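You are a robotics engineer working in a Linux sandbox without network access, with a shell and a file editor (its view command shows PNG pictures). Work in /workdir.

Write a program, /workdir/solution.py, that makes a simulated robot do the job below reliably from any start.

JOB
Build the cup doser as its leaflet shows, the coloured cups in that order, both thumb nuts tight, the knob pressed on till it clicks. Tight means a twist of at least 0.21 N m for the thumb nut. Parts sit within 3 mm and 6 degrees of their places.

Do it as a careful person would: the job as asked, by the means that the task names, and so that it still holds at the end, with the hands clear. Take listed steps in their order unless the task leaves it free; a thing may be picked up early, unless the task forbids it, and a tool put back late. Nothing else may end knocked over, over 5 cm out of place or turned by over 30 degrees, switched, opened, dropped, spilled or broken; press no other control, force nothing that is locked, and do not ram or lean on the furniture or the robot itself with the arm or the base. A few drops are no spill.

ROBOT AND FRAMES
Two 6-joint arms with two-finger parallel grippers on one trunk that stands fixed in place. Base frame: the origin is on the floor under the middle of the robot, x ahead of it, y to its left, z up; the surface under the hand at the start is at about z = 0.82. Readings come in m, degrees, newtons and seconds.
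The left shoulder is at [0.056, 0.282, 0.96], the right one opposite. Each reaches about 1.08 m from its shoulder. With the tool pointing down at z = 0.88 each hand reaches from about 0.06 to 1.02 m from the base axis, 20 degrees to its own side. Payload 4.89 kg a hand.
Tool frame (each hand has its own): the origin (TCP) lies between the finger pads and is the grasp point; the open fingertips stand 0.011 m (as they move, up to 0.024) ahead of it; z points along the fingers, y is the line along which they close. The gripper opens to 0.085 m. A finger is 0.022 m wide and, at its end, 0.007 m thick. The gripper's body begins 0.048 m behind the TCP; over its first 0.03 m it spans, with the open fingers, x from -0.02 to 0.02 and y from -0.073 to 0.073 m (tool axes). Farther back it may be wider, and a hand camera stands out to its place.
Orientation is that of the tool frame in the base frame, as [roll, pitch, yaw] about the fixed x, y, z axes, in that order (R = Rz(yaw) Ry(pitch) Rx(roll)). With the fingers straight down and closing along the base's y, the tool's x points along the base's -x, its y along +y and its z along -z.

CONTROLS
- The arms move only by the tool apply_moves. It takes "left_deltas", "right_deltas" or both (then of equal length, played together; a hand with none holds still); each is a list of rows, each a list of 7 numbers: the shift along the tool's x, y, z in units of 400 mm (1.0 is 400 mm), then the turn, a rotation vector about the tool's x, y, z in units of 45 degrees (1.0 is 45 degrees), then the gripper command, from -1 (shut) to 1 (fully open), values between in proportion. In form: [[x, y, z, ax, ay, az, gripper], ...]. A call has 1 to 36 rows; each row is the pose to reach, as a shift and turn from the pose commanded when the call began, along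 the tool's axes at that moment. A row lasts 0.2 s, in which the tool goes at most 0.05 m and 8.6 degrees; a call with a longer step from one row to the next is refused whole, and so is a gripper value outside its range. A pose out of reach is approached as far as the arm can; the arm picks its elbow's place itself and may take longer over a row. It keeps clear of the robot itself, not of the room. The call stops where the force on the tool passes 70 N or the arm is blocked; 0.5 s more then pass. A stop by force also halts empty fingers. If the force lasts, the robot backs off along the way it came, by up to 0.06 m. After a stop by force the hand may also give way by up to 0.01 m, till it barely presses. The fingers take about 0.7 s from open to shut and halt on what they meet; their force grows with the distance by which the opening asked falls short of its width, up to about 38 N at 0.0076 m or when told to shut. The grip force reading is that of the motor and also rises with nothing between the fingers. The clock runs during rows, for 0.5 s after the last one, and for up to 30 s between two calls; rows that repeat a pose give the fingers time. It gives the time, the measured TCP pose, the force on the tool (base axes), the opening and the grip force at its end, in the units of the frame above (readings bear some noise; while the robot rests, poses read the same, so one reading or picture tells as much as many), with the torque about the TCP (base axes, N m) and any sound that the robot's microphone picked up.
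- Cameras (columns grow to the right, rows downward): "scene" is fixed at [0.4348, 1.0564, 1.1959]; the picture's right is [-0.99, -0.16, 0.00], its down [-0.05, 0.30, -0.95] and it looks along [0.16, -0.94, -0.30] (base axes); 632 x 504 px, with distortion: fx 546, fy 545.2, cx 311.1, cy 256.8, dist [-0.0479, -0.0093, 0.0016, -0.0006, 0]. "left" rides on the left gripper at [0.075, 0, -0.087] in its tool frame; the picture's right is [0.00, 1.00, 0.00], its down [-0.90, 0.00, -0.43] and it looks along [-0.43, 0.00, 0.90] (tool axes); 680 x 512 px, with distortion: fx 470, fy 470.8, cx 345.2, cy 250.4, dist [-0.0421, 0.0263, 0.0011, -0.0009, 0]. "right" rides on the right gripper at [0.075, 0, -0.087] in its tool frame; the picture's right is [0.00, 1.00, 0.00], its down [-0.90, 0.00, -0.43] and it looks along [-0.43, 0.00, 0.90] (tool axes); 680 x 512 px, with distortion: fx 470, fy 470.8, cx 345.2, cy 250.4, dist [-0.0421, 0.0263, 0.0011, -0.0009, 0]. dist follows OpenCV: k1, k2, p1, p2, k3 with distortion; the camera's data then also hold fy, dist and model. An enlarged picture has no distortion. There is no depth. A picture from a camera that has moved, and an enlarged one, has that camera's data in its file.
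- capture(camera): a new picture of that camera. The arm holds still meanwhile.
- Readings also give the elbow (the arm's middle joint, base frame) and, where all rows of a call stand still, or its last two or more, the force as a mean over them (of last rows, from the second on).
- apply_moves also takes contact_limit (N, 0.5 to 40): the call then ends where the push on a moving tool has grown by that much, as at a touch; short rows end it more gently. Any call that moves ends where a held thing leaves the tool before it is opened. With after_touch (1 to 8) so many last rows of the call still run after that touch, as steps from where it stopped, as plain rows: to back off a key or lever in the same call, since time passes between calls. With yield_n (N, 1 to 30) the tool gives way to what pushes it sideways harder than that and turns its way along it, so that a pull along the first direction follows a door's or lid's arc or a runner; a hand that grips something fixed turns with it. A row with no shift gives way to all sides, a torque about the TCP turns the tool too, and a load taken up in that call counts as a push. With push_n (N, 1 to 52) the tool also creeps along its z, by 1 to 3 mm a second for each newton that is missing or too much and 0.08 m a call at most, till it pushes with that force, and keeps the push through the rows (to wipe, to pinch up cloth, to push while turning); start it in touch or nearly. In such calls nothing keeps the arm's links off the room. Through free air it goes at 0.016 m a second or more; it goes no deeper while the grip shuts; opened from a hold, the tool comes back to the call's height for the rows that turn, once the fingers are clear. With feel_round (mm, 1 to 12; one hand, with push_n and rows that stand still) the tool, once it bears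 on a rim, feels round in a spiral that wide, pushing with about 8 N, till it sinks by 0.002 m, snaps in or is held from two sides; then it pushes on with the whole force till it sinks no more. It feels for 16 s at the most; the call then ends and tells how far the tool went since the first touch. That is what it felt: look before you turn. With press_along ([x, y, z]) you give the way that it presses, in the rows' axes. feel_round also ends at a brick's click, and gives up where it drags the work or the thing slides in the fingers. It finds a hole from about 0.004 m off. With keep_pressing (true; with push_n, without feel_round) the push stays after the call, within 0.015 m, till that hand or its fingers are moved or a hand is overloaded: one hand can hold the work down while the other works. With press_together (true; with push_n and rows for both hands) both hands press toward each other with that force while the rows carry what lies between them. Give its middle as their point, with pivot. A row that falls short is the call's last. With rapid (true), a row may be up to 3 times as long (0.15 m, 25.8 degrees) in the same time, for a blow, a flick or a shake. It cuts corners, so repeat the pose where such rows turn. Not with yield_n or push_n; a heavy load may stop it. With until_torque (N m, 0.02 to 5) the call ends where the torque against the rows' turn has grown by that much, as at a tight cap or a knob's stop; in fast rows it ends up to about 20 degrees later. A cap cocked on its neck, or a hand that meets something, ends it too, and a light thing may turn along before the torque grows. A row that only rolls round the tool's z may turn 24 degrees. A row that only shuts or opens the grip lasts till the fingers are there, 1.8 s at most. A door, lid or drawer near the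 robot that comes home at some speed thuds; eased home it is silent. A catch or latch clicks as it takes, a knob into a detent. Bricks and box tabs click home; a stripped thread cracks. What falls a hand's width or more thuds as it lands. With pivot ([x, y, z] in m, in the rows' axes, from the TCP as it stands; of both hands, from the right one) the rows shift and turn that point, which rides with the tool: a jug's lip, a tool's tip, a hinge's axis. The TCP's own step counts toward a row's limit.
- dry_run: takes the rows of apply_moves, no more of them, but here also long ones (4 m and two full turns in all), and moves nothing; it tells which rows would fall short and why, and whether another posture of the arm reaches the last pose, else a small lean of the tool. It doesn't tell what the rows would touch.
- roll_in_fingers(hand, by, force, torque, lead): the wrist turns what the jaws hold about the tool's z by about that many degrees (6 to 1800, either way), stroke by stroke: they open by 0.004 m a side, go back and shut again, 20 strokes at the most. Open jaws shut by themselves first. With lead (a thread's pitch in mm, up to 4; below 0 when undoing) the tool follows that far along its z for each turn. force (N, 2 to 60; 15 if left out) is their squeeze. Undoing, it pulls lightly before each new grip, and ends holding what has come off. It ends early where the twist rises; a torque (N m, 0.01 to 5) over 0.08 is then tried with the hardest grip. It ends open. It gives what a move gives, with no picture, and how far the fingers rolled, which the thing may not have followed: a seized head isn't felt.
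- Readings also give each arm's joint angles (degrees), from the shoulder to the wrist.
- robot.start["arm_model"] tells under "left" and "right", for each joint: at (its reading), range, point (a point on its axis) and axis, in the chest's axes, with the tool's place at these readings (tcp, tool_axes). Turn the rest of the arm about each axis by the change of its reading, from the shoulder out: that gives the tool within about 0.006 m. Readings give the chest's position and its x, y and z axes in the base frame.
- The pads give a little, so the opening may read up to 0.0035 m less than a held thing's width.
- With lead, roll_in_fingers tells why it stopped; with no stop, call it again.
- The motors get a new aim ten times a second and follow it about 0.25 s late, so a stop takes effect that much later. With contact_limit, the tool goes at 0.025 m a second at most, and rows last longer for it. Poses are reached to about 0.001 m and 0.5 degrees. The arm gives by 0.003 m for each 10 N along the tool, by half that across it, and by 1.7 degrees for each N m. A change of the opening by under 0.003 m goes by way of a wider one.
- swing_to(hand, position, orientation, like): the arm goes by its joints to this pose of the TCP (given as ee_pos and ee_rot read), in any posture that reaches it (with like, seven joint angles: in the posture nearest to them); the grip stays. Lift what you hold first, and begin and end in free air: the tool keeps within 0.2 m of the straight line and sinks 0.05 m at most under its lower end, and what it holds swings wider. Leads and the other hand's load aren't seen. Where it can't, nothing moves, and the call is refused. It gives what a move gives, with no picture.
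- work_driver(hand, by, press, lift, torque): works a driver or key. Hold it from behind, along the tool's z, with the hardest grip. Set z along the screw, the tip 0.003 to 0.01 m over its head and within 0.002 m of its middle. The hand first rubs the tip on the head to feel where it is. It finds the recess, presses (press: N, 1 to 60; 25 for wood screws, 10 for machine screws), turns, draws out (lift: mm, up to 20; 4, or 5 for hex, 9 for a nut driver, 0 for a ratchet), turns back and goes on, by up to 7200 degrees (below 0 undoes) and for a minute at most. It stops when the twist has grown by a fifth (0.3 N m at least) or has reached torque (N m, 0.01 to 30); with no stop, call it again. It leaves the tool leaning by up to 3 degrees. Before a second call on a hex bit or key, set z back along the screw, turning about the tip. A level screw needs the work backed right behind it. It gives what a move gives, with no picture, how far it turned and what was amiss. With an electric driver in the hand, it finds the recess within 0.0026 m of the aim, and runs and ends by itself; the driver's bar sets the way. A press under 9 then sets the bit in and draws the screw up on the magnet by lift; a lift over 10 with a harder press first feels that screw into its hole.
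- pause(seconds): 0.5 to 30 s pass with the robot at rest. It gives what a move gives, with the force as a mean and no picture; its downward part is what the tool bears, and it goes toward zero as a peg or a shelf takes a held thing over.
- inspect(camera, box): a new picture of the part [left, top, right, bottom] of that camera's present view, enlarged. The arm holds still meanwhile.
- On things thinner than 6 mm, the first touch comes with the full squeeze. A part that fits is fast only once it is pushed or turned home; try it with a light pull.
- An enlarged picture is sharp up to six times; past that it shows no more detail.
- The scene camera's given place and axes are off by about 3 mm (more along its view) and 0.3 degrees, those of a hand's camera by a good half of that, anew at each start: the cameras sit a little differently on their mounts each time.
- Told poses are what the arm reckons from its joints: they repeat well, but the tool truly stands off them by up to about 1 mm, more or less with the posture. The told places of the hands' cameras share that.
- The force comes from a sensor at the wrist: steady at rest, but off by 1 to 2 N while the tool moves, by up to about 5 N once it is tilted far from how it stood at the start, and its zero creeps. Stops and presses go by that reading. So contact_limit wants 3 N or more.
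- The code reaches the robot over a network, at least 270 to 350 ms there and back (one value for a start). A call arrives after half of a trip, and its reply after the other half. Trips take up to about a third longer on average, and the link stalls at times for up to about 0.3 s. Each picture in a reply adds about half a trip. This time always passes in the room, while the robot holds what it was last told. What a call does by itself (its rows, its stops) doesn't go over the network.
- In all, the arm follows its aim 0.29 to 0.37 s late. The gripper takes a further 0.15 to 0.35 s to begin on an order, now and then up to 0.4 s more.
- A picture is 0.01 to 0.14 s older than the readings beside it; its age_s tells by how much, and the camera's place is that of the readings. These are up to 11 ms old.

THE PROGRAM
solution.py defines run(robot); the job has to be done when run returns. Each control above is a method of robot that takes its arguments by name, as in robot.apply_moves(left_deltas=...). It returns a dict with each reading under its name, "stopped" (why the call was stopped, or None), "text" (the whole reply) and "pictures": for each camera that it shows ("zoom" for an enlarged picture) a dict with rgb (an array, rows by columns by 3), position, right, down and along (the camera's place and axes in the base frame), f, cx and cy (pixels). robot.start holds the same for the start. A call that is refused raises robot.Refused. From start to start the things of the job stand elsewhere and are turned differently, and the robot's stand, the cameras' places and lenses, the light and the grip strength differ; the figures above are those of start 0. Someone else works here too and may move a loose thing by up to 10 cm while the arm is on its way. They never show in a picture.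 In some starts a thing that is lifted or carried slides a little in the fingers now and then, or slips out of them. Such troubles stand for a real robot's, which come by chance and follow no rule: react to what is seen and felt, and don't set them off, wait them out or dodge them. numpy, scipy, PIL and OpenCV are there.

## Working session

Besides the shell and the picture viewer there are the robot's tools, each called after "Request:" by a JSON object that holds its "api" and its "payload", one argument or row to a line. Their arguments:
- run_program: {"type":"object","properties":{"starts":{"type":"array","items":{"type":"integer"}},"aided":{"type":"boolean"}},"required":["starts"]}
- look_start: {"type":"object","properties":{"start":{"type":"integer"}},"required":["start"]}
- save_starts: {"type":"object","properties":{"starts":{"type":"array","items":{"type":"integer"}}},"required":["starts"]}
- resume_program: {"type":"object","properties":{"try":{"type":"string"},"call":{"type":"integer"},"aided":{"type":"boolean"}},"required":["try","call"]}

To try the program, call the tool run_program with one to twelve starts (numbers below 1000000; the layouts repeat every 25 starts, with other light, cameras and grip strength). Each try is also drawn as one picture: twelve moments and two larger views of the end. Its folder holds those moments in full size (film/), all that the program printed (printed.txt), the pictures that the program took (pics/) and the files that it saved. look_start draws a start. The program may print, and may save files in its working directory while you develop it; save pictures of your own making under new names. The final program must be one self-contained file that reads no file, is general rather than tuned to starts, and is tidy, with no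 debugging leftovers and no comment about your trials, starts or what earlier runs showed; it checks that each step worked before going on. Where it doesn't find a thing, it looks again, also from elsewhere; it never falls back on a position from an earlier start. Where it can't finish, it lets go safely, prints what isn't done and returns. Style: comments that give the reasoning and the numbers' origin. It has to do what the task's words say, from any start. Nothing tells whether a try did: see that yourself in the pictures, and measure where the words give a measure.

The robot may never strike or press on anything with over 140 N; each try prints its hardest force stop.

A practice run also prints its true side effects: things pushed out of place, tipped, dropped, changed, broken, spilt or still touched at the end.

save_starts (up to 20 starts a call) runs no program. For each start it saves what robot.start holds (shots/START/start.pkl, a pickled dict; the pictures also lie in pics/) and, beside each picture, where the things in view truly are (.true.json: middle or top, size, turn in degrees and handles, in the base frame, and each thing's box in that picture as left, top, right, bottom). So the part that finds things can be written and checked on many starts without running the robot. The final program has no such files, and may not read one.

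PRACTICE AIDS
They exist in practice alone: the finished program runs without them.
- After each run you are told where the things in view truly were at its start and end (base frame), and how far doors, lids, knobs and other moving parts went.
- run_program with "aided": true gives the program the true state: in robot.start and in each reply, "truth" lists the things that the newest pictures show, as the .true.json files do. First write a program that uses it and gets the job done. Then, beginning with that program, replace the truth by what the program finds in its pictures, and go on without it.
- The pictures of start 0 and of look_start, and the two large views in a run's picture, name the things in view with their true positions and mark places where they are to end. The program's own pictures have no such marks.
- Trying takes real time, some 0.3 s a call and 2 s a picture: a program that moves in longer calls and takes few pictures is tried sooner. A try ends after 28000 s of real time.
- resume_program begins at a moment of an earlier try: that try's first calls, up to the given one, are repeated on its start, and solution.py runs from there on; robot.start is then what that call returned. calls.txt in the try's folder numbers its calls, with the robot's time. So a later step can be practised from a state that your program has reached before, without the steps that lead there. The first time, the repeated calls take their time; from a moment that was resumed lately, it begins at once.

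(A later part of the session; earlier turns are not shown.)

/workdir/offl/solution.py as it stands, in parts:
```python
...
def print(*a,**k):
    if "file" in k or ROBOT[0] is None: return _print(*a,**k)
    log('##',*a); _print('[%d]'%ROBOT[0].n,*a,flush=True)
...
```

Request:
{"api": "run_program", "payload": {
  "starts": [195,196,197,198,199,227,228,229,230,231,232,259]
}}

```text
start 195: the program ran to its end; ended at 1259 s after 426 calls; force stops 0; side effects: none; picture: runs/038_start195/film.png
truly, at the start (base frame, m): brass collar middle [0.935, 0.442, 0.829], turned 87.0 degrees; cup wheel middle [0.796, 0.365, 0.845], turned -90.0 degrees; green dose cup middle [0.748, -0.172, 0.85], turned -165.0 degrees; yellow dose cup middle [0.892, -0.024, 0.84], turned 87.0 degrees; red dose cup middle [0.915, 0.21, 0.84], turned 115.0 degrees; green dose cup middle [0.746, -0.107, 0.85], turned 108.0 degrees; yellow dose cup middle [0.659, -0.266, 0.85], turned -83.0 degrees; red dose cup middle [0.907, -0.137, 0.84], turned -174.0 degrees; blue bridge middle [0.846, 0.14, 0.846], turned -90.0 degrees; feed throat middle [0.804, -0.278, 0.862], turned 30.0 degrees; black spacer middle [0.734, 0.547, 0.855], turned 12.0 degrees; black spacer middle [0.902, 0.152, 0.846], turned 43.0 degrees; thumb nut middle [0.652, -0.122, 0.838], turned 107.0 degrees; thumb nut middle [0.803, -0.098, 0.838], turned 1.0 degrees; spindle knob middle [0.691, 0.458, 0.841], turned -179.0 degrees; gauge plunger middle [0.95, -0.4, 1.096], slid to -0.0 (shut 0.0, open 0.045)
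truly, at the end (base frame, m): cup wheel middle [0.719, 0.14, 0.879], turned -89.0 degrees; green dose cup middle [0.719, 0.092, 0.866], turned 161.0 degrees; yellow dose cup middle [0.678, 0.164, 0.866], turned 98.0 degrees; red dose cup middle [0.76, 0.165, 0.866], turned 86.0 degrees; green dose cup middle [0.719, 0.189, 0.866], turned 67.0 degrees; yellow dose cup middle [0.762, 0.117, 0.866], turned -77.0 degrees; red dose cup middle [0.678, 0.116, 0.866], turned -172.0 degrees; blue bridge middle [0.72, 0.14, 0.901], turned -90.0 degrees; feed throat middle [0.72, 0.092, 0.921], turned 50.0 degrees; black spacer middle [0.719, 0.035, 0.871], turned 11.0 degrees; black spacer middle [0.72, 0.245, 0.871], turned 40.0 degrees; thumb nut middle [0.719, 0.035, 0.913], turned 85.0 degrees; thumb nut middle [0.72, 0.245, 0.913], turned -25.0 degrees; spindle knob middle [0.72, 0.14, 0.917], turned -175.0 degrees
truly, parts that move: gauge plunger slides from 0 (shut) to 45 (open) mm: -0 at the start, -0 to -0 on the way, -0 at the end; reset button slides from 0 (shut) to 4 (open) mm: -0 at the start, -0 to -0 on the way, -0 at the end; emergency stop button slides from 0 (shut) to 8 (open) mm: 0 at the start, 0 to 0 on the way, 0 at the end
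The doser is built.

start 196: the program ran to its end; ended at 1415 s after 463 calls; force stops 0; side effects: none; picture: runs/038_start196/film.png
truly, at the start (base frame, m): brass collar middle [0.885, 0.324, 0.835], turned -150.0 degrees; cup wheel middle [0.796, 0.215, 0.845], turned -90.0 degrees; green dose cup middle [0.744, -0.204, 0.85], turned 122.0 degrees; yellow dose cup middle [0.677, -0.179, 0.85], turned 52.0 degrees; red dose cup middle [0.929, -0.297, 0.84], turned -142.0 degrees; green dose cup middle [0.66, -0.368, 0.85], turned 129.0 degrees; yellow dose cup middle [0.814, -0.319, 0.85], turned 17.0 degrees; red dose cup middle [0.758, -0.301, 0.85], turned -111.0 degrees; blue bridge middle [0.846, -0.01, 0.846], turned -90.0 degrees; feed throat middle [0.913, -0.384, 0.84], turned 103.0 degrees; black spacer middle [0.648, 0.351, 0.855], turned -94.0 degrees; black spacer middle [0.82, 0.434, 0.846], turned -177.0 degrees; thumb nut middle [0.68, -0.439, 0.838], turned -154.0 degrees; thumb nut middle [0.78, -0.4, 0.838], turned 165.0 degrees; spindle knob middle [0.745, 0.37, 0.841], turned 150.0 degrees; doser base middle [0.72, -0.01, 0.875], turned -90.0 degrees
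truly, at the end (base frame, m): cup wheel middle [0.72, -0.01, 0.879], turned -90.0 degrees; green dose cup middle [0.72, 0.038, 0.866], turned 87.0 degrees; yellow dose cup middle [0.679, 0.014, 0.866], turned 38.0 degrees; red dose cup middle [0.678, -0.034, 0.866], turned -146.0 degrees; green dose cup middle [0.72, -0.059, 0.866], turned 90.0 degrees; yellow dose cup middle [0.762, -0.034, 0.866], turned 21.0 degrees; red dose cup middle [0.761, 0.014, 0.866], turned -95.0 degrees; blue bridge middle [0.72, -0.011, 0.901], turned -90.0 degrees; feed throat middle [0.72, -0.06, 0.921], turned 46.0 degrees; black spacer middle [0.72, 0.095, 0.871], turned -91.0 degrees; black spacer middle [0.72, -0.115, 0.871], turned -177.0 degrees; thumb nut middle [0.72, -0.115, 0.913], turned -168.0 degrees; thumb nut middle [0.72, 0.095, 0.913], turned 148.0 degrees; spindle knob middle [0.72, -0.01, 0.917], turned 149.0 degrees
truly, parts that move: reset button slides from 0 (shut) to 4 (open) mm: -0 at the start, -0 to -0 on the way, -0 at the end; gauge plunger slides from 0 (shut) to 45 (open) mm: -0 at the start, -0 to -0 on the way, -0 at the end
Trying again: the fingers did not close on the red cup as they should
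The doser is built.

start 197: the program ran to its end; ended at 1493 s after 485 calls; force stops 0; side effects: none; picture: runs/038_start197/film.png
truly, at the start (base frame, m): brass collar middle [0.797, 0.495, 0.829], turned -162.0 degrees; cup wheel middle [0.796, 0.265, 0.845], turned -90.0 degrees; green dose cup middle [0.943, -0.177, 0.84], turned -27.0 degrees; yellow dose cup middle [0.901, -0.168, 0.834], turned 84.0 degrees; red dose cup middle [0.923, -0.007, 0.84], turned -115.0 degrees; green dose cup middle [0.794, -0.191, 0.85], turned -45.0 degrees; yellow dose cup middle [0.899, -0.296, 0.84], turned 92.0 degrees; red dose cup middle [0.724, -0.214, 0.85], turned 30.0 degrees; blue bridge middle [0.846, 0.04, 0.846], turned -90.0 degrees; feed throat middle [0.83, -0.307, 0.865], turned -142.0 degrees; black spacer middle [0.914, 0.364, 0.846], turned -9.0 degrees; black spacer middle [0.711, 0.482, 0.846], turned -77.0 degrees; thumb nut middle [0.716, -0.418, 0.828], turned -16.0 degrees; thumb nut middle [0.769, -0.416, 0.828], turned -125.0 degrees; spindle knob middle [0.918, 0.308, 0.831], turned 105.0 degrees; doser base middle [0.72, 0.04, 0.875], turned -90.0 degrees
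truly, at the end (base frame, m): cup wheel middle [0.72, 0.04, 0.879], turned -89.0 degrees; green dose cup middle [0.72, -0.008, 0.866], turned -65.0 degrees; yellow dose cup middle [0.678, 0.064, 0.866], turned -83.0 degrees; red dose cup middle [0.76, 0.065, 0.866], turned -113.0 degrees; green dose cup middle [0.719, 0.088, 0.866], turned -81.0 degrees; yellow dose cup middle [0.761, 0.017, 0.866], turned 78.0 degrees; red dose cup middle [0.679, 0.016, 0.866], turned 30.0 degrees; blue bridge middle [0.72, 0.041, 0.901], turned -90.0 degrees; feed throat middle [0.72, -0.006, 0.921], turned -9.0 degrees; black spacer middle [0.72, 0.145, 0.871], turned -4.0 degrees; black spacer middle [0.72, -0.065, 0.871], turned -80.0 degrees; thumb nut middle [0.72, 0.145, 0.913], turned 45.0 degrees; thumb nut middle [0.72, -0.065, 0.913], turned 133.0 degrees; spindle knob middle [0.72, 0.04, 0.917], turned 106.0 degrees
truly, parts that move: reset button slides from 0 (shut) to 4 (open) mm: -0 at the start, -0 to -0 on the way, -0 at the end; gauge plunger slides from 0 (shut) to 45 (open) mm: -0 at the start, -0 to -0 on the way, -0 at the end
The doser is built.

start 198: the program ran to its end; ended at 1639 s after 542 calls; force stops 0; side effects: none; picture: runs/038_start198/film.png
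truly, at the start (base frame, m): brass collar middle [0.774, 0.21, 0.829], turned -71.0 degrees; cup wheel middle [0.668, 0.395, 0.845], turned 87.0 degrees; green dose cup middle [0.602, -0.153, 0.85], turned 52.0 degrees; yellow dose cup middle [0.754, -0.001, 0.834], turned -59.0 degrees; red dose cup middle [0.567, -0.331, 0.84], turned 77.0 degrees; green dose cup middle [0.702, -0.135, 0.85], turned -169.0 degrees; yellow dose cup middle [0.715, -0.078, 0.85], turned -118.0 degrees; red dose cup middle [0.696, -0.227, 0.85], turned -59.0 degrees; blue bridge middle [0.696, 0.14, 0.846], turned -90.0 degrees; feed throat middle [0.578, -0.22, 0.862], turned 106.0 degrees; black spacer middle [0.636, 0.532, 0.855], turned 37.0 degrees; black spacer middle [0.55, 0.43, 0.855], turned 13.0 degrees; thumb nut middle [0.615, -0.301, 0.83], turned -174.0 degrees; thumb nut middle [0.512, -0.299, 0.833], turned -172.0 degrees; spindle knob middle [0.764, 0.523, 0.831], turned -12.0 degrees; gauge plunger middle [0.8, -0.4, 1.096], slid to -0.0 (shut 0.0, open 0.045)
truly, at the end (base frame, m): cup wheel middle [0.57, 0.14, 0.879], turned 90.0 degrees; green dose cup middle [0.57, 0.188, 0.866], turned -28.0 degrees; yellow dose cup middle [0.528, 0.164, 0.866], turned -178.0 degrees; red dose cup middle [0.528, 0.117, 0.866], turned 66.0 degrees; green dose cup middle [0.569, 0.092, 0.866], turned -153.0 degrees; red dose cup middle [0.612, 0.165, 0.866], turned -61.0 degrees; blue bridge middle [0.57, 0.14, 0.901], turned -90.0 degrees; feed throat middle [0.57, 0.093, 0.921], turned 129.0 degrees; black spacer middle [0.57, 0.035, 0.871], turned 37.0 degrees; black spacer middle [0.571, 0.245, 0.871], turned 11.0 degrees; thumb nut middle [0.57, 0.035, 0.913],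 turned 84.0 degrees; thumb nut middle [0.57, 0.245, 0.913], turned -103.0 degrees; spindle knob middle [0.57, 0.14, 0.917], turned 179.0 degrees; check scale tare button middle [0.499, -0.685, 0.839], slid to -0.0 (shut 0.0, open 0.002)
truly, parts that move: gauge plunger slides from 0 (shut) to 45 (open) mm: -0 at the start, -0 to -0 on the way, -0 at the end; reset button slides from 0 (shut) to 4 (open) mm: -0 at the start, -0 to -0 on the way, -0 at the end; check scale tare button slides from 0 (shut) to 2 (open) mm: -0 at the start, -0 to -0 on the way, -0 at the end
Trying again: the wheel has moved
Trying again: the red cup slipped out of the fingers
The doser is built.

start 199: the program ran to its end; ended at 1410 s after 459 calls; force stops 0; side effects: none; picture: runs/038_start199/film.png
truly, at the start (base frame, m): brass collar middle [0.585, 0.487, 0.829], turned 21.0 degrees; cup wheel middle [0.646, 0.265, 0.845], turned -90.0 degrees; green dose cup middle [0.788, -0.201, 0.84], turned -157.0 degrees; yellow dose cup middle [0.759, -0.046, 0.84], turned 8.0 degrees; red dose cup middle [0.611, -0.419, 0.834], turned -176.0 degrees; green dose cup middle [0.633, -0.295, 0.85], turned 92.0 degrees; yellow dose cup middle [0.676, -0.143, 0.85], turned -33.0 degrees; red dose cup middle [0.701, -0.265, 0.85], turned 74.0 degrees; blue bridge middle [0.696, 0.04, 0.846], turned -90.0 degrees; feed throat middle [0.702, -0.328, 0.862], turned 93.0 degrees; black spacer middle [0.778, 0.262, 0.846], turned 171.0 degrees; black spacer middle [0.51, 0.418, 0.855], turned 23.0 degrees; thumb nut middle [0.675, -0.403, 0.83], turned 128.0 degrees; thumb nut middle [0.52, -0.387, 0.838], turned -115.0 degrees; spindle knob middle [0.619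, 0.383, 0.841], turned 139.0 degrees; gauge plunger middle [0.8, -0.5, 1.096], slid to -0.0 (shut 0.0, open 0.045)
truly, at the end (base frame, m): cup wheel middle [0.57, 0.04, 0.879], turned -89.0 degrees; green dose cup middle [0.569, 0.087, 0.866], turned 164.0 degrees; yellow dose cup middle [0.612, 0.016, 0.866], turned 10.0 degrees; red dose cup middle [0.529, 0.016, 0.866], turned -127.0 degrees; green dose cup middle [0.571, -0.007, 0.866], turned 56.0 degrees; yellow dose cup middle [0.528, 0.063, 0.866], turned -28.0 degrees; red dose cup middle [0.611, 0.065, 0.866], turned 148.0 degrees; blue bridge middle [0.57, 0.039, 0.901], turned -90.0 degrees; feed throat middle [0.57, -0.01, 0.921], turned 116.0 degrees; black spacer middle [0.57, 0.144, 0.871], turned 170.0 degrees; black spacer middle [0.569, -0.066, 0.871], turned 18.0 degrees; thumb nut middle [0.57, -0.066, 0.913], turned 41.0 degrees; thumb nut middle [0.57, 0.144, 0.913], turned -136.0 degrees; spindle knob middle [0.57, 0.039, 0.917], turned 139.0 degrees; check scale tare button middle [0.499, -0.785, 0.839], slid to -0.0 (shut 0.0, open 0.002)
truly, parts that move: gauge plunger slides from 0 (shut) to 45 (open) mm: -0 at the start, -0 to -0 on the way, -0 at the end; reset button slides from 0 (shut) to 4 (open) mm: -0 at the start, -0 to -0 on the way, -0 at the end; check scale tare button slides from 0 (shut) to 2 (open) mm: -0 at the start, -0 to -0 on the way, -0 at the end
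Trying again: the fingers did not close on the yellow cup as they should
The doser is built.

start 227: the program ran to its end; ended at 1379 s after 458 calls; force stops 0; side effects: none; picture: runs/038_start227/film.png
truly, at the start (base frame, m): brass collar middle [0.633, 0.53, 0.835], turned 27.0 degrees; cup wheel middle [0.669, 0.352, 0.845], turned 9.0 degrees; green dose cup middle [0.772, -0.292, 0.85], turned 16.0 degrees; yellow dose cup middle [0.802, 0.073, 0.84], turned 6.0 degrees; red dose cup middle [0.583, -0.149, 0.85], turned -167.0 degrees; green dose cup middle [0.814, 0.001, 0.84], turned -168.0 degrees; yellow dose cup middle [0.798, -0.065, 0.84], turned 6.0 degrees; red dose cup middle [0.596, -0.33, 0.85], turned 46.0 degrees; blue bridge middle [0.746, 0.09, 0.846], turned -90.0 degrees; feed throat middle [0.746, -0.366, 0.852], turned -89.0 degrees; black spacer middle [0.679, 0.5, 0.855], turned -70.0 degrees; black spacer middle [0.585, 0.499, 0.855], turned -103.0 degrees; thumb nut middle [0.589, -0.09, 0.838], turned -163.0 degrees; thumb nut middle [0.68, -0.237, 0.838], turned 58.0 degrees; spindle knob middle [0.807, 0.313, 0.831], turned -34.0 degrees; gauge plunger middle [0.85, -0.45, 1.096], slid to -0.0 (shut 0.0, open 0.045)
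truly, at the end (base frame, m): cup wheel middle [0.62, 0.09, 0.879], turned 29.0 degrees; green dose cup middle [0.618, 0.041, 0.866], turned -51.0 degrees; yellow dose cup middle [0.578, 0.115, 0.866], turned 7.0 degrees; red dose cup middle [0.661, 0.114, 0.866], turned -169.0 degrees; green dose cup middle [0.621, 0.138, 0.866], turned 150.0 degrees; yellow dose cup middle [0.66, 0.066, 0.866], turned 4.0 degrees; red dose cup middle [0.577, 0.066, 0.866], turned 28.0 degrees; blue bridge middle [0.62, 0.089, 0.901], turned -90.0 degrees; feed throat middle [0.62, 0.041, 0.921], turned -73.0 degrees; black spacer middle [0.619, -0.016, 0.871], turned -64.0 degrees; black spacer middle [0.62, 0.195, 0.871], turned -101.0 degrees; thumb nut middle [0.62, 0.195, 0.913], turned 153.0 degrees; thumb nut middle [0.62, -0.015, 0.913], turned 44.0 degrees; spindle knob middle [0.62, 0.09, 0.917], turned -31.0 degrees
truly, parts that move: gauge plunger slides from 0 (shut) to 45 (open) mm: -0 at the start, -0 to -0 on the way, -0 at the end; reset button slides from 0 (shut) to 4 (open) mm: -0 at the start, -0 to -0 on the way, -0 at the end
Trying again: the spacer slipped out of the fingers
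Trying again: the thumb nut slipped out of the fingers
The doser is built.

start 228: the program ran to its end; ended at 1301 s after 444 calls; force stops 0; side effects: none; picture: runs/038_start228/film.png
truly, at the start (base frame, m): brass collar middle [0.839, 0.515, 0.834], turned 91.0 degrees; cup wheel middle [0.746, 0.315, 0.845], turned -90.0 degrees; green dose cup middle [0.866, -0.198, 0.84], turned 140.0 degrees; yellow dose cup middle [0.616, -0.296, 0.85], turned -79.0 degrees; red dose cup middle [0.763, -0.205, 0.85], turned -102.0 degrees; green dose cup middle [0.676, -0.222, 0.85], turned 81.0 degrees; yellow dose cup middle [0.852, -0.033, 0.84], turned 118.0 degrees; red dose cup middle [0.686, -0.337, 0.85], turned 65.0 degrees; blue bridge middle [0.796, 0.09, 0.846], turned -90.0 degrees; feed throat middle [0.853, -0.252, 0.84], turned -23.0 degrees; black spacer middle [0.695, 0.481, 0.855], turned -56.0 degrees; black spacer middle [0.85, 0.46, 0.846], turned 138.0 degrees; thumb nut middle [0.711, -0.077, 0.838], turned 106.0 degrees; thumb nut middle [0.875, -0.11, 0.828], turned -177.0 degrees; spindle knob middle [0.745, 0.557, 0.831], turned -90.0 degrees; doser base middle [0.67, 0.09, 0.875], turned -90.0 degrees
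truly, at the end (base frame, m): cup wheel middle [0.67, 0.09, 0.879], turned -91.0 degrees; green dose cup middle [0.67, 0.042, 0.866], turned 137.0 degrees; yellow dose cup middle [0.711, 0.066, 0.866], turned -83.0 degrees; red dose cup middle [0.712, 0.113, 0.866], turned -101.0 degrees; green dose cup middle [0.671, 0.137, 0.866], turned 45.0 degrees; yellow dose cup middle [0.629, 0.114, 0.866], turned 113.0 degrees; red dose cup middle [0.629, 0.066, 0.866], turned 66.0 degrees; blue bridge middle [0.67, 0.09, 0.901], turned -90.0 degrees; feed throat middle [0.67, 0.041, 0.921], turned 141.0 degrees; black spacer middle [0.67, 0.195, 0.871], turned -58.0 degrees; black spacer middle [0.67, -0.015, 0.871], turned 134.0 degrees; thumb nut middle [0.67, 0.195, 0.913], turned 97.0 degrees; thumb nut middle [0.67, -0.015, 0.913], turned 157.0 degrees; spindle knob middle [0.67, 0.09, 0.917], turned -87.0 degrees
truly, parts that move: reset button slides from 0 (shut) to 4 (open) mm: -0 at the start, -0 to -0 on the way, -0 at the end; gauge plunger slides from 0 (shut) to 45 (open) mm: -0 at the start, -0 to -0 on the way, -0 at the end
The doser is built.

start 229: the program ran to its end; ended at 1356 s after 443 calls; force stops 0; side effects: none; picture: runs/038_start229/film.png
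truly, at the start (base frame, m): brass collar middle [0.674, 0.367, 0.839], turned -10.0 degrees; cup wheel middle [0.746, 0.215, 0.845], turned -90.0 degrees; green dose cup middle [0.671, -0.461, 0.84], turned 155.0 degrees; yellow dose cup middle [0.6, -0.426, 0.85], turned -32.0 degrees; red dose cup middle [0.825, -0.166, 0.85], turned -43.0 degrees; green dose cup middle [0.853, -0.252, 0.84], turned -123.0 degrees; yellow dose cup middle [0.728, -0.502, 0.84], turned -30.0 degrees; red dose cup middle [0.795, -0.248, 0.85], turned -19.0 degrees; blue bridge middle [0.796, -0.01, 0.846], turned -90.0 degrees; feed throat middle [0.763, -0.337, 0.862], turned 139.0 degrees; black spacer middle [0.646, 0.431, 0.846], turned -51.0 degrees; black spacer middle [0.604, 0.301, 0.855], turned 79.0 degrees; thumb nut middle [0.842, -0.424, 0.828], turned -179.0 degrees; thumb nut middle [0.855, -0.351, 0.828], turned -104.0 degrees; spindle knob middle [0.613, 0.38, 0.841], turned -169.0 degrees; doser base middle [0.67, -0.01, 0.875], turned -90.0 degrees
truly, at the end (base frame, m): cup wheel middle [0.67, -0.01, 0.879], turned -91.0 degrees; green dose cup middle [0.669, -0.058, 0.866], turned 116.0 degrees; yellow dose cup middle [0.628, 0.015, 0.866], turned -35.0 degrees; red dose cup middle [0.712, 0.013, 0.866], turned -50.0 degrees; green dose cup middle [0.67, 0.038, 0.866], turned -159.0 degrees; yellow dose cup middle [0.711, -0.035, 0.866], turned 52.0 degrees; red dose cup middle [0.628, -0.033, 0.866], turned -26.0 degrees; blue bridge middle [0.67, -0.01, 0.901], turned -90.0 degrees; feed throat middle [0.67, -0.058, 0.921], turned 161.0 degrees; black spacer middle [0.67, -0.115, 0.871], turned -77.0 degrees; black spacer middle [0.67, 0.095, 0.871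], turned 75.0 degrees; thumb nut middle [0.67, -0.115, 0.913], turned 157.0 degrees; thumb nut middle [0.67, 0.095, 0.913], turned -131.0 degrees; spindle knob middle [0.67, -0.01, 0.917], turned -167.0 degrees
truly, parts that move: reset button slides from 0 (shut) to 4 (open) mm: -0 at the start, -0 to -0 on the way, -0 at the end; gauge plunger slides from 0 (shut) to 45 (open) mm: -0 at the start, -0 to -0 on the way, -0 at the end
The doser is built.

start 230: the program ran to its end; ended at 1294 s after 443 calls; force stops 0; side effects: none; picture: runs/038_start230/film.png
truly, at the start (base frame, m): brass collar middle [0.637, 0.381, 0.839], turned -72.0 degrees; cup wheel middle [0.746, 0.315, 0.845], turned -90.0 degrees; green dose cup middle [0.642, -0.339, 0.85], turned -131.0 degrees; yellow dose cup middle [0.787, -0.262, 0.85], turned 125.0 degrees; red dose cup middle [0.864, 0.172, 0.84], turned 77.0 degrees; green dose cup middle [0.714, -0.161, 0.85], turned -133.0 degrees; yellow dose cup middle [0.729, -0.24, 0.85], turned 53.0 degrees; red dose cup middle [0.87, -0.047, 0.84], turned -12.0 degrees; blue bridge middle [0.796, 0.09, 0.846], turned -90.0 degrees; feed throat middle [0.878, -0.168, 0.852], turned -71.0 degrees; black spacer middle [0.849, 0.329, 0.846], turned 163.0 degrees; black spacer middle [0.846, 0.407, 0.846], turned -151.0 degrees; thumb nut middle [0.66, -0.168, 0.838], turned 104.0 degrees; thumb nut middle [0.761, -0.09, 0.838], turned -81.0 degrees; spindle knob middle [0.604, 0.289, 0.841], turned -149.0 degrees; doser base middle [0.67, 0.09, 0.875], turned -90.0 degrees
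truly, at the end (base frame, m): cup wheel middle [0.67, 0.089, 0.879], turned -92.0 degrees; green dose cup middle [0.668, 0.041, 0.866], turned -174.0 degrees; yellow dose cup middle [0.711, 0.064, 0.866], turned 128.0 degrees; red dose cup middle [0.712, 0.112, 0.866], turned 77.0 degrees; green dose cup middle [0.672, 0.137, 0.866], turned -178.0 degrees; yellow dose cup middle [0.629, 0.114, 0.866], turned 56.0 degrees; red dose cup middle [0.627, 0.066, 0.866], turned -8.0 degrees; blue bridge middle [0.67, 0.089, 0.901], turned -90.0 degrees; feed throat middle [0.671, 0.041, 0.921], turned -48.0 degrees; black spacer middle [0.67, 0.195, 0.871], turned 161.0 degrees; black spacer middle [0.67, -0.016, 0.871], turned -151.0 degrees; thumb nut middle [0.67, -0.016, 0.913], turned 80.0 degrees; thumb nut middle [0.67, 0.194, 0.913], turned -99.0 degrees; spindle knob middle [0.67, 0.089, 0.917], turned -150.0 degrees
truly, parts that move: reset button slides from 0 (shut) to 4 (open) mm: -0 at the start, -0 to -0 on the way, -0 at the end; gauge plunger slides from 0 (shut) to 45 (open) mm: -0 at the start, -0 to -0 on the way, -0 at the end
Trying again: the wheel has moved
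The doser is built.

start 231: the program ran to its end; ended at 1459 s after 481 calls; force stops 0; side effects: none; picture: runs/038_start231/film.png
truly, at the start (base frame, m): brass collar middle [0.9, 0.428, 0.829], turned 24.0 degrees; cup wheel middle [0.796, 0.315, 0.845], turned -90.0 degrees; green dose cup middle [0.765, -0.078, 0.85], turned 136.0 degrees; yellow dose cup middle [0.676, -0.209, 0.85], turned -9.0 degrees; red dose cup middle [0.751, -0.359, 0.84], turned 135.0 degrees; green dose cup middle [0.854, -0.101, 0.85], turned 95.0 degrees; yellow dose cup middle [0.906, 0.002, 0.84], turned -42.0 degrees; red dose cup middle [0.849, -0.185, 0.85], turned -87.0 degrees; blue bridge middle [0.846, 0.09, 0.846], turned -90.0 degrees; feed throat middle [0.781, -0.249, 0.862], turned 6.0 degrees; black spacer middle [0.757, 0.418, 0.855], turned 135.0 degrees; black spacer middle [0.7, 0.471, 0.855], turned 179.0 degrees; thumb nut middle [0.898, -0.149, 0.828], turned 107.0 degrees; thumb nut middle [0.875, -0.271, 0.838], turned 120.0 degrees; spindle knob middle [0.829, 0.509, 0.841], turned -174.0 degrees; doser base middle [0.72, 0.09, 0.875], turned -90.0 degrees
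truly, at the end (base frame, m): cup wheel middle [0.72, 0.089, 0.879], turned -89.0 degrees; green dose cup middle [0.72, 0.137, 0.866], turned -79.0 degrees; yellow dose cup middle [0.762, 0.066, 0.866], turned -11.0 degrees; red dose cup middle [0.679, 0.065, 0.866], turned 147.0 degrees; green dose cup middle [0.72, 0.041, 0.866], turned 58.0 degrees; yellow dose cup middle [0.678, 0.112, 0.866], turned -59.0 degrees; red dose cup middle [0.761, 0.114, 0.866], turned -88.0 degrees; blue bridge middle [0.719, 0.09, 0.901], turned -90.0 degrees; feed throat middle [0.72, 0.042, 0.921], turned 25.0 degrees; black spacer middle [0.72, 0.194, 0.871], turned 136.0 degrees; black spacer middle [0.72, -0.015, 0.871], turned 178.0 degrees; thumb nut middle [0.72, 0.194, 0.913], turned 82.0 degrees; thumb nut middle [0.72, -0.016, 0.913], turned 96.0 degrees; spindle knob middle [0.72, 0.089, 0.917], turned -173.0 degrees
truly, parts that move: reset button slides from 0 (shut) to 4 (open) mm: -0 at the start, -0 to -0 on the way, -0 at the end; gauge plunger slides from 0 (shut) to 45 (open) mm: -0 at the start, -0 to -0 on the way, -0 at the end; emergency stop button slides from 0 (shut) to 8 (open) mm: 0 at the start, 0 to 0 on the way, 0 at the end; cycle button slides from 0 (shut) to 4 (open) mm: -0 at the start, -0 to -0 on the way, -0 at the end
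Trying again: the green cup slipped out of the fingers
Trying again: the green cup slipped out of the fingers
The doser is built.

start 232: the program ran to its end; ended at 1512 s after 524 calls; force stops 0; side effects: none; picture: runs/038_start232/film.png
truly, at the start (base frame, m): brass collar middle [0.579, 0.341, 0.839], turned 165.0 degrees; cup wheel middle [0.696, 0.315, 0.845], turned -90.0 degrees; green dose cup middle [0.833, -0.175, 0.84], turned -112.0 degrees; yellow dose cup middle [0.812, 0.029, 0.84], turned -174.0 degrees; red dose cup middle [0.574, -0.335, 0.85], turned 178.0 degrees; green dose cup middle [0.678, -0.183, 0.85], turned 74.0 degrees; yellow dose cup middle [0.819, -0.093, 0.84], turned 58.0 degrees; red dose cup middle [0.759, -0.364, 0.84], turned 1.0 degrees; blue bridge middle [0.746, 0.09, 0.846], turned -90.0 degrees; feed throat middle [0.68, -0.256, 0.862], turned 149.0 degrees; black spacer middle [0.778, 0.532, 0.846], turned -14.0 degrees; black spacer middle [0.828, 0.424, 0.846], turned -45.0 degrees; thumb nut middle [0.564, -0.08, 0.838], turned 105.0 degrees; thumb nut middle [0.654, -0.094, 0.838], turned 111.0 degrees; spindle knob middle [0.574, 0.481, 0.841], turned 148.0 degrees; doser base middle [0.62, 0.09, 0.875], turned -90.0 degrees
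truly, at the end (base frame, m): cup wheel middle [0.62, 0.09, 0.879], turned -91.0 degrees; green dose cup middle [0.62, 0.042, 0.866], turned -149.0 degrees; yellow dose cup middle [0.579, 0.115, 0.866], turned 180.0 degrees; red dose cup middle [0.662, 0.114, 0.866], turned 178.0 degrees; green dose cup middle [0.621, 0.137, 0.866], turned 89.0 degrees; yellow dose cup middle [0.661, 0.065, 0.866], turned 56.0 degrees; red dose cup middle [0.578, 0.067, 0.866], turned 2.0 degrees; blue bridge middle [0.62, 0.09, 0.901], turned -90.0 degrees; feed throat middle [0.62, 0.042, 0.921], turned 171.0 degrees; black spacer middle [0.619, -0.015, 0.871], turned -18.0 degrees; black spacer middle [0.621, 0.195, 0.871], turned -49.0 degrees; thumb nut middle [0.62, 0.195, 0.913], turned 81.0 degrees; thumb nut middle [0.62, -0.015, 0.913], turned 111.0 degrees; spindle knob middle [0.62, 0.09, 0.917], turned 148.0 degrees
truly, parts that move: reset button slides from 0 (shut) to 4 (open) mm: -0 at the start, -0 to -0 on the way, -0 at the end; gauge plunger slides from 0 (shut) to 45 (open) mm: -0 at the start, -0 to -0 on the way, -0 at the end
Trying again: the fingers did not close on the thumb nut as they should
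The doser is built.

start 259: the program ran to its end; ended at 1399 s after 480 calls; force stops 0; side effects: none; picture: runs/038_start259/film.png
truly, at the start (base frame, m): brass collar middle [0.705, 0.539, 0.839], turned 34.0 degrees; cup wheel middle [0.796, 0.365, 0.845], turned -90.0 degrees; green dose cup middle [0.923, -0.163, 0.84], turned -119.0 degrees; yellow dose cup middle [0.735, -0.065, 0.85], turned -127.0 degrees; red dose cup middle [0.914, 0.194, 0.84], turned 112.0 degrees; green dose cup middle [0.709, -0.203, 0.85], turned -48.0 degrees; yellow dose cup middle [0.795, -0.334, 0.84], turned -15.0 degrees; red dose cup middle [0.72, -0.325, 0.84], turned 41.0 degrees; blue bridge middle [0.846, 0.14, 0.846], turned -90.0 degrees; feed throat middle [0.755, -0.259, 0.851], turned -73.0 degrees; black spacer middle [0.678, 0.411, 0.855], turned 42.0 degrees; black spacer middle [0.825, 0.549, 0.855], turned 28.0 degrees; thumb nut middle [0.885, -0.244, 0.832], turned 65.0 degrees; thumb nut middle [0.893, -0.056, 0.828], turned -61.0 degrees; spindle knob middle [0.921, 0.446, 0.831], turned -9.0 degrees; doser base middle [0.72, 0.14, 0.875], turned -90.0 degrees
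truly, at the end (base frame, m): cup wheel middle [0.719, 0.14, 0.879], turned -91.0 degrees; green dose cup middle [0.718, 0.092, 0.866], turned -63.0 degrees; yellow dose cup middle [0.678, 0.164, 0.866], turned -129.0 degrees; red dose cup middle [0.761, 0.163, 0.866], turned 114.0 degrees; green dose cup middle [0.72, 0.188, 0.866], turned -48.0 degrees; yellow dose cup middle [0.76, 0.114, 0.866], turned -11.0 degrees; red dose cup middle [0.677, 0.118, 0.866], turned -1.0 degrees; blue bridge middle [0.719, 0.14, 0.901], turned -90.0 degrees; feed throat middle [0.72, 0.091, 0.921], turned -9.0 degrees; black spacer middle [0.72, 0.246, 0.871], turned 46.0 degrees; black spacer middle [0.72, 0.035, 0.871], turned 26.0 degrees; thumb nut middle [0.72, 0.035, 0.913], turned -127.0 degrees; thumb nut middle [0.72, 0.245, 0.913], turned -89.0 degrees; spindle knob middle [0.72, 0.14, 0.917], turned -8.0 degrees
truly, parts that move: reset button slides from 0 (shut) to 4 (open) mm: -0 at the start, -0 to -0 on the way, -0 at the end; gauge plunger slides from 0 (shut) to 45 (open) mm: -0 at the start, -0 to -0 on the way, -0 at the end
Trying again: the collar has moved
The doser is built.
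```

```bash
cd /workdir && cmp solution.py final_v9.py && cmp solution.py runs/038_start198/solution.py && python3 - <<'E'
import glob,cv2,numpy as np
ims=[]
for r in ('038_start198','038_start230'):
    fs=sorted(glob.glob('runs/%s/pics/*.png'%r))[-2:]; print(fs)
    ims.append(np.hstack([cv2.imread(f)[::-1,::-1] for f in fs]))
cv2.imwrite('end_check.png',np.vstack(ims))
E
```

```text
['runs/038_start198/pics/595_left.png', 'runs/038_start198/pics/597_left.png']
['runs/038_start230/pics/490_right.png', 'runs/038_start230/pics/492_right.png']
```

View /workdir/end_check.png

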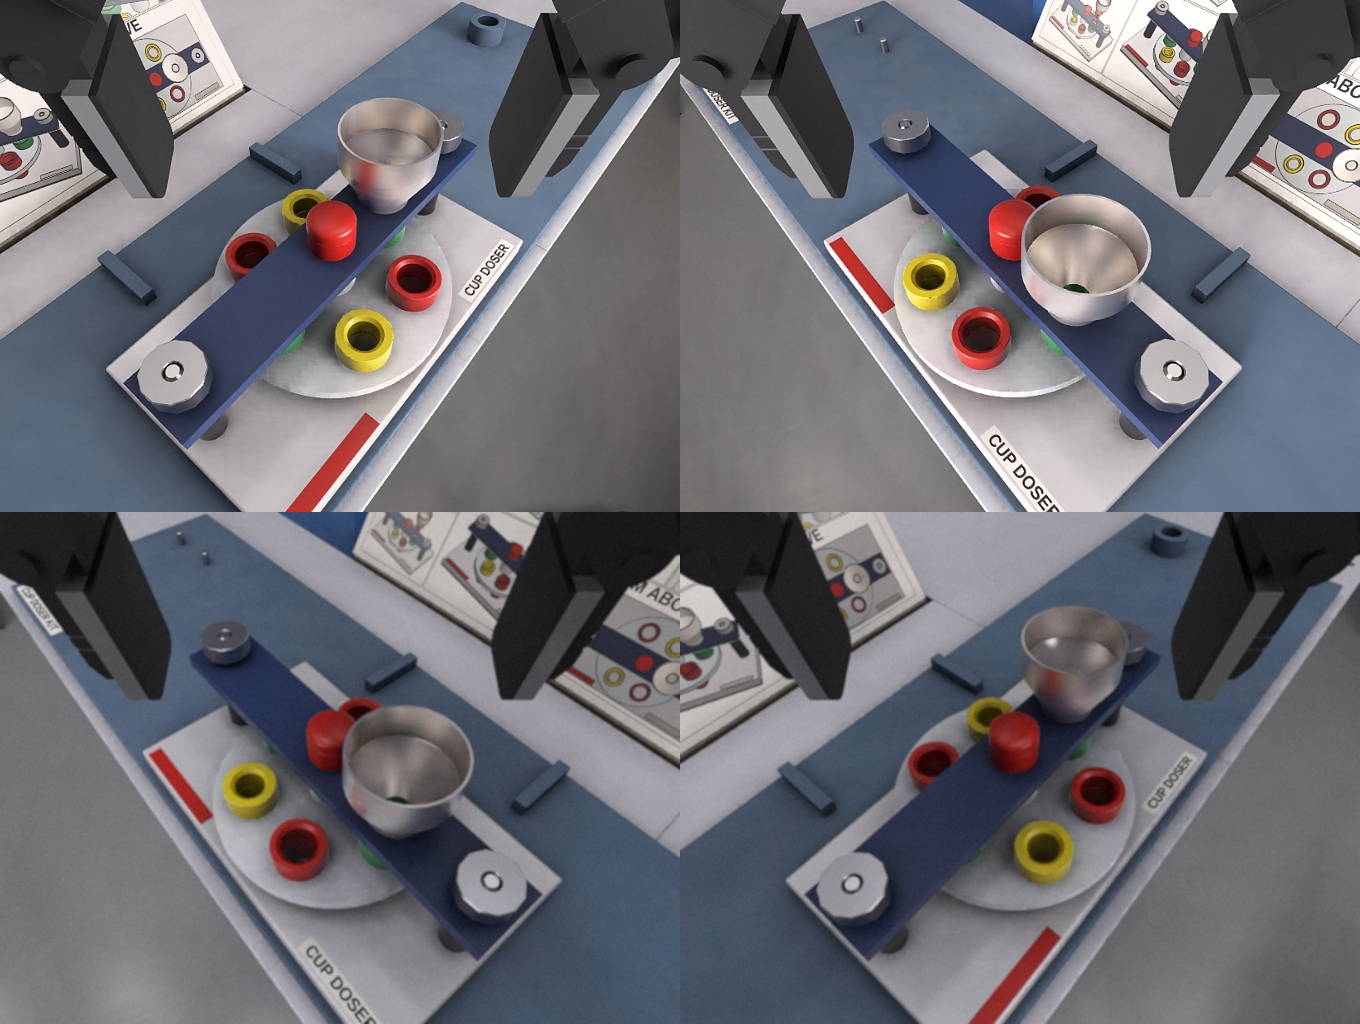

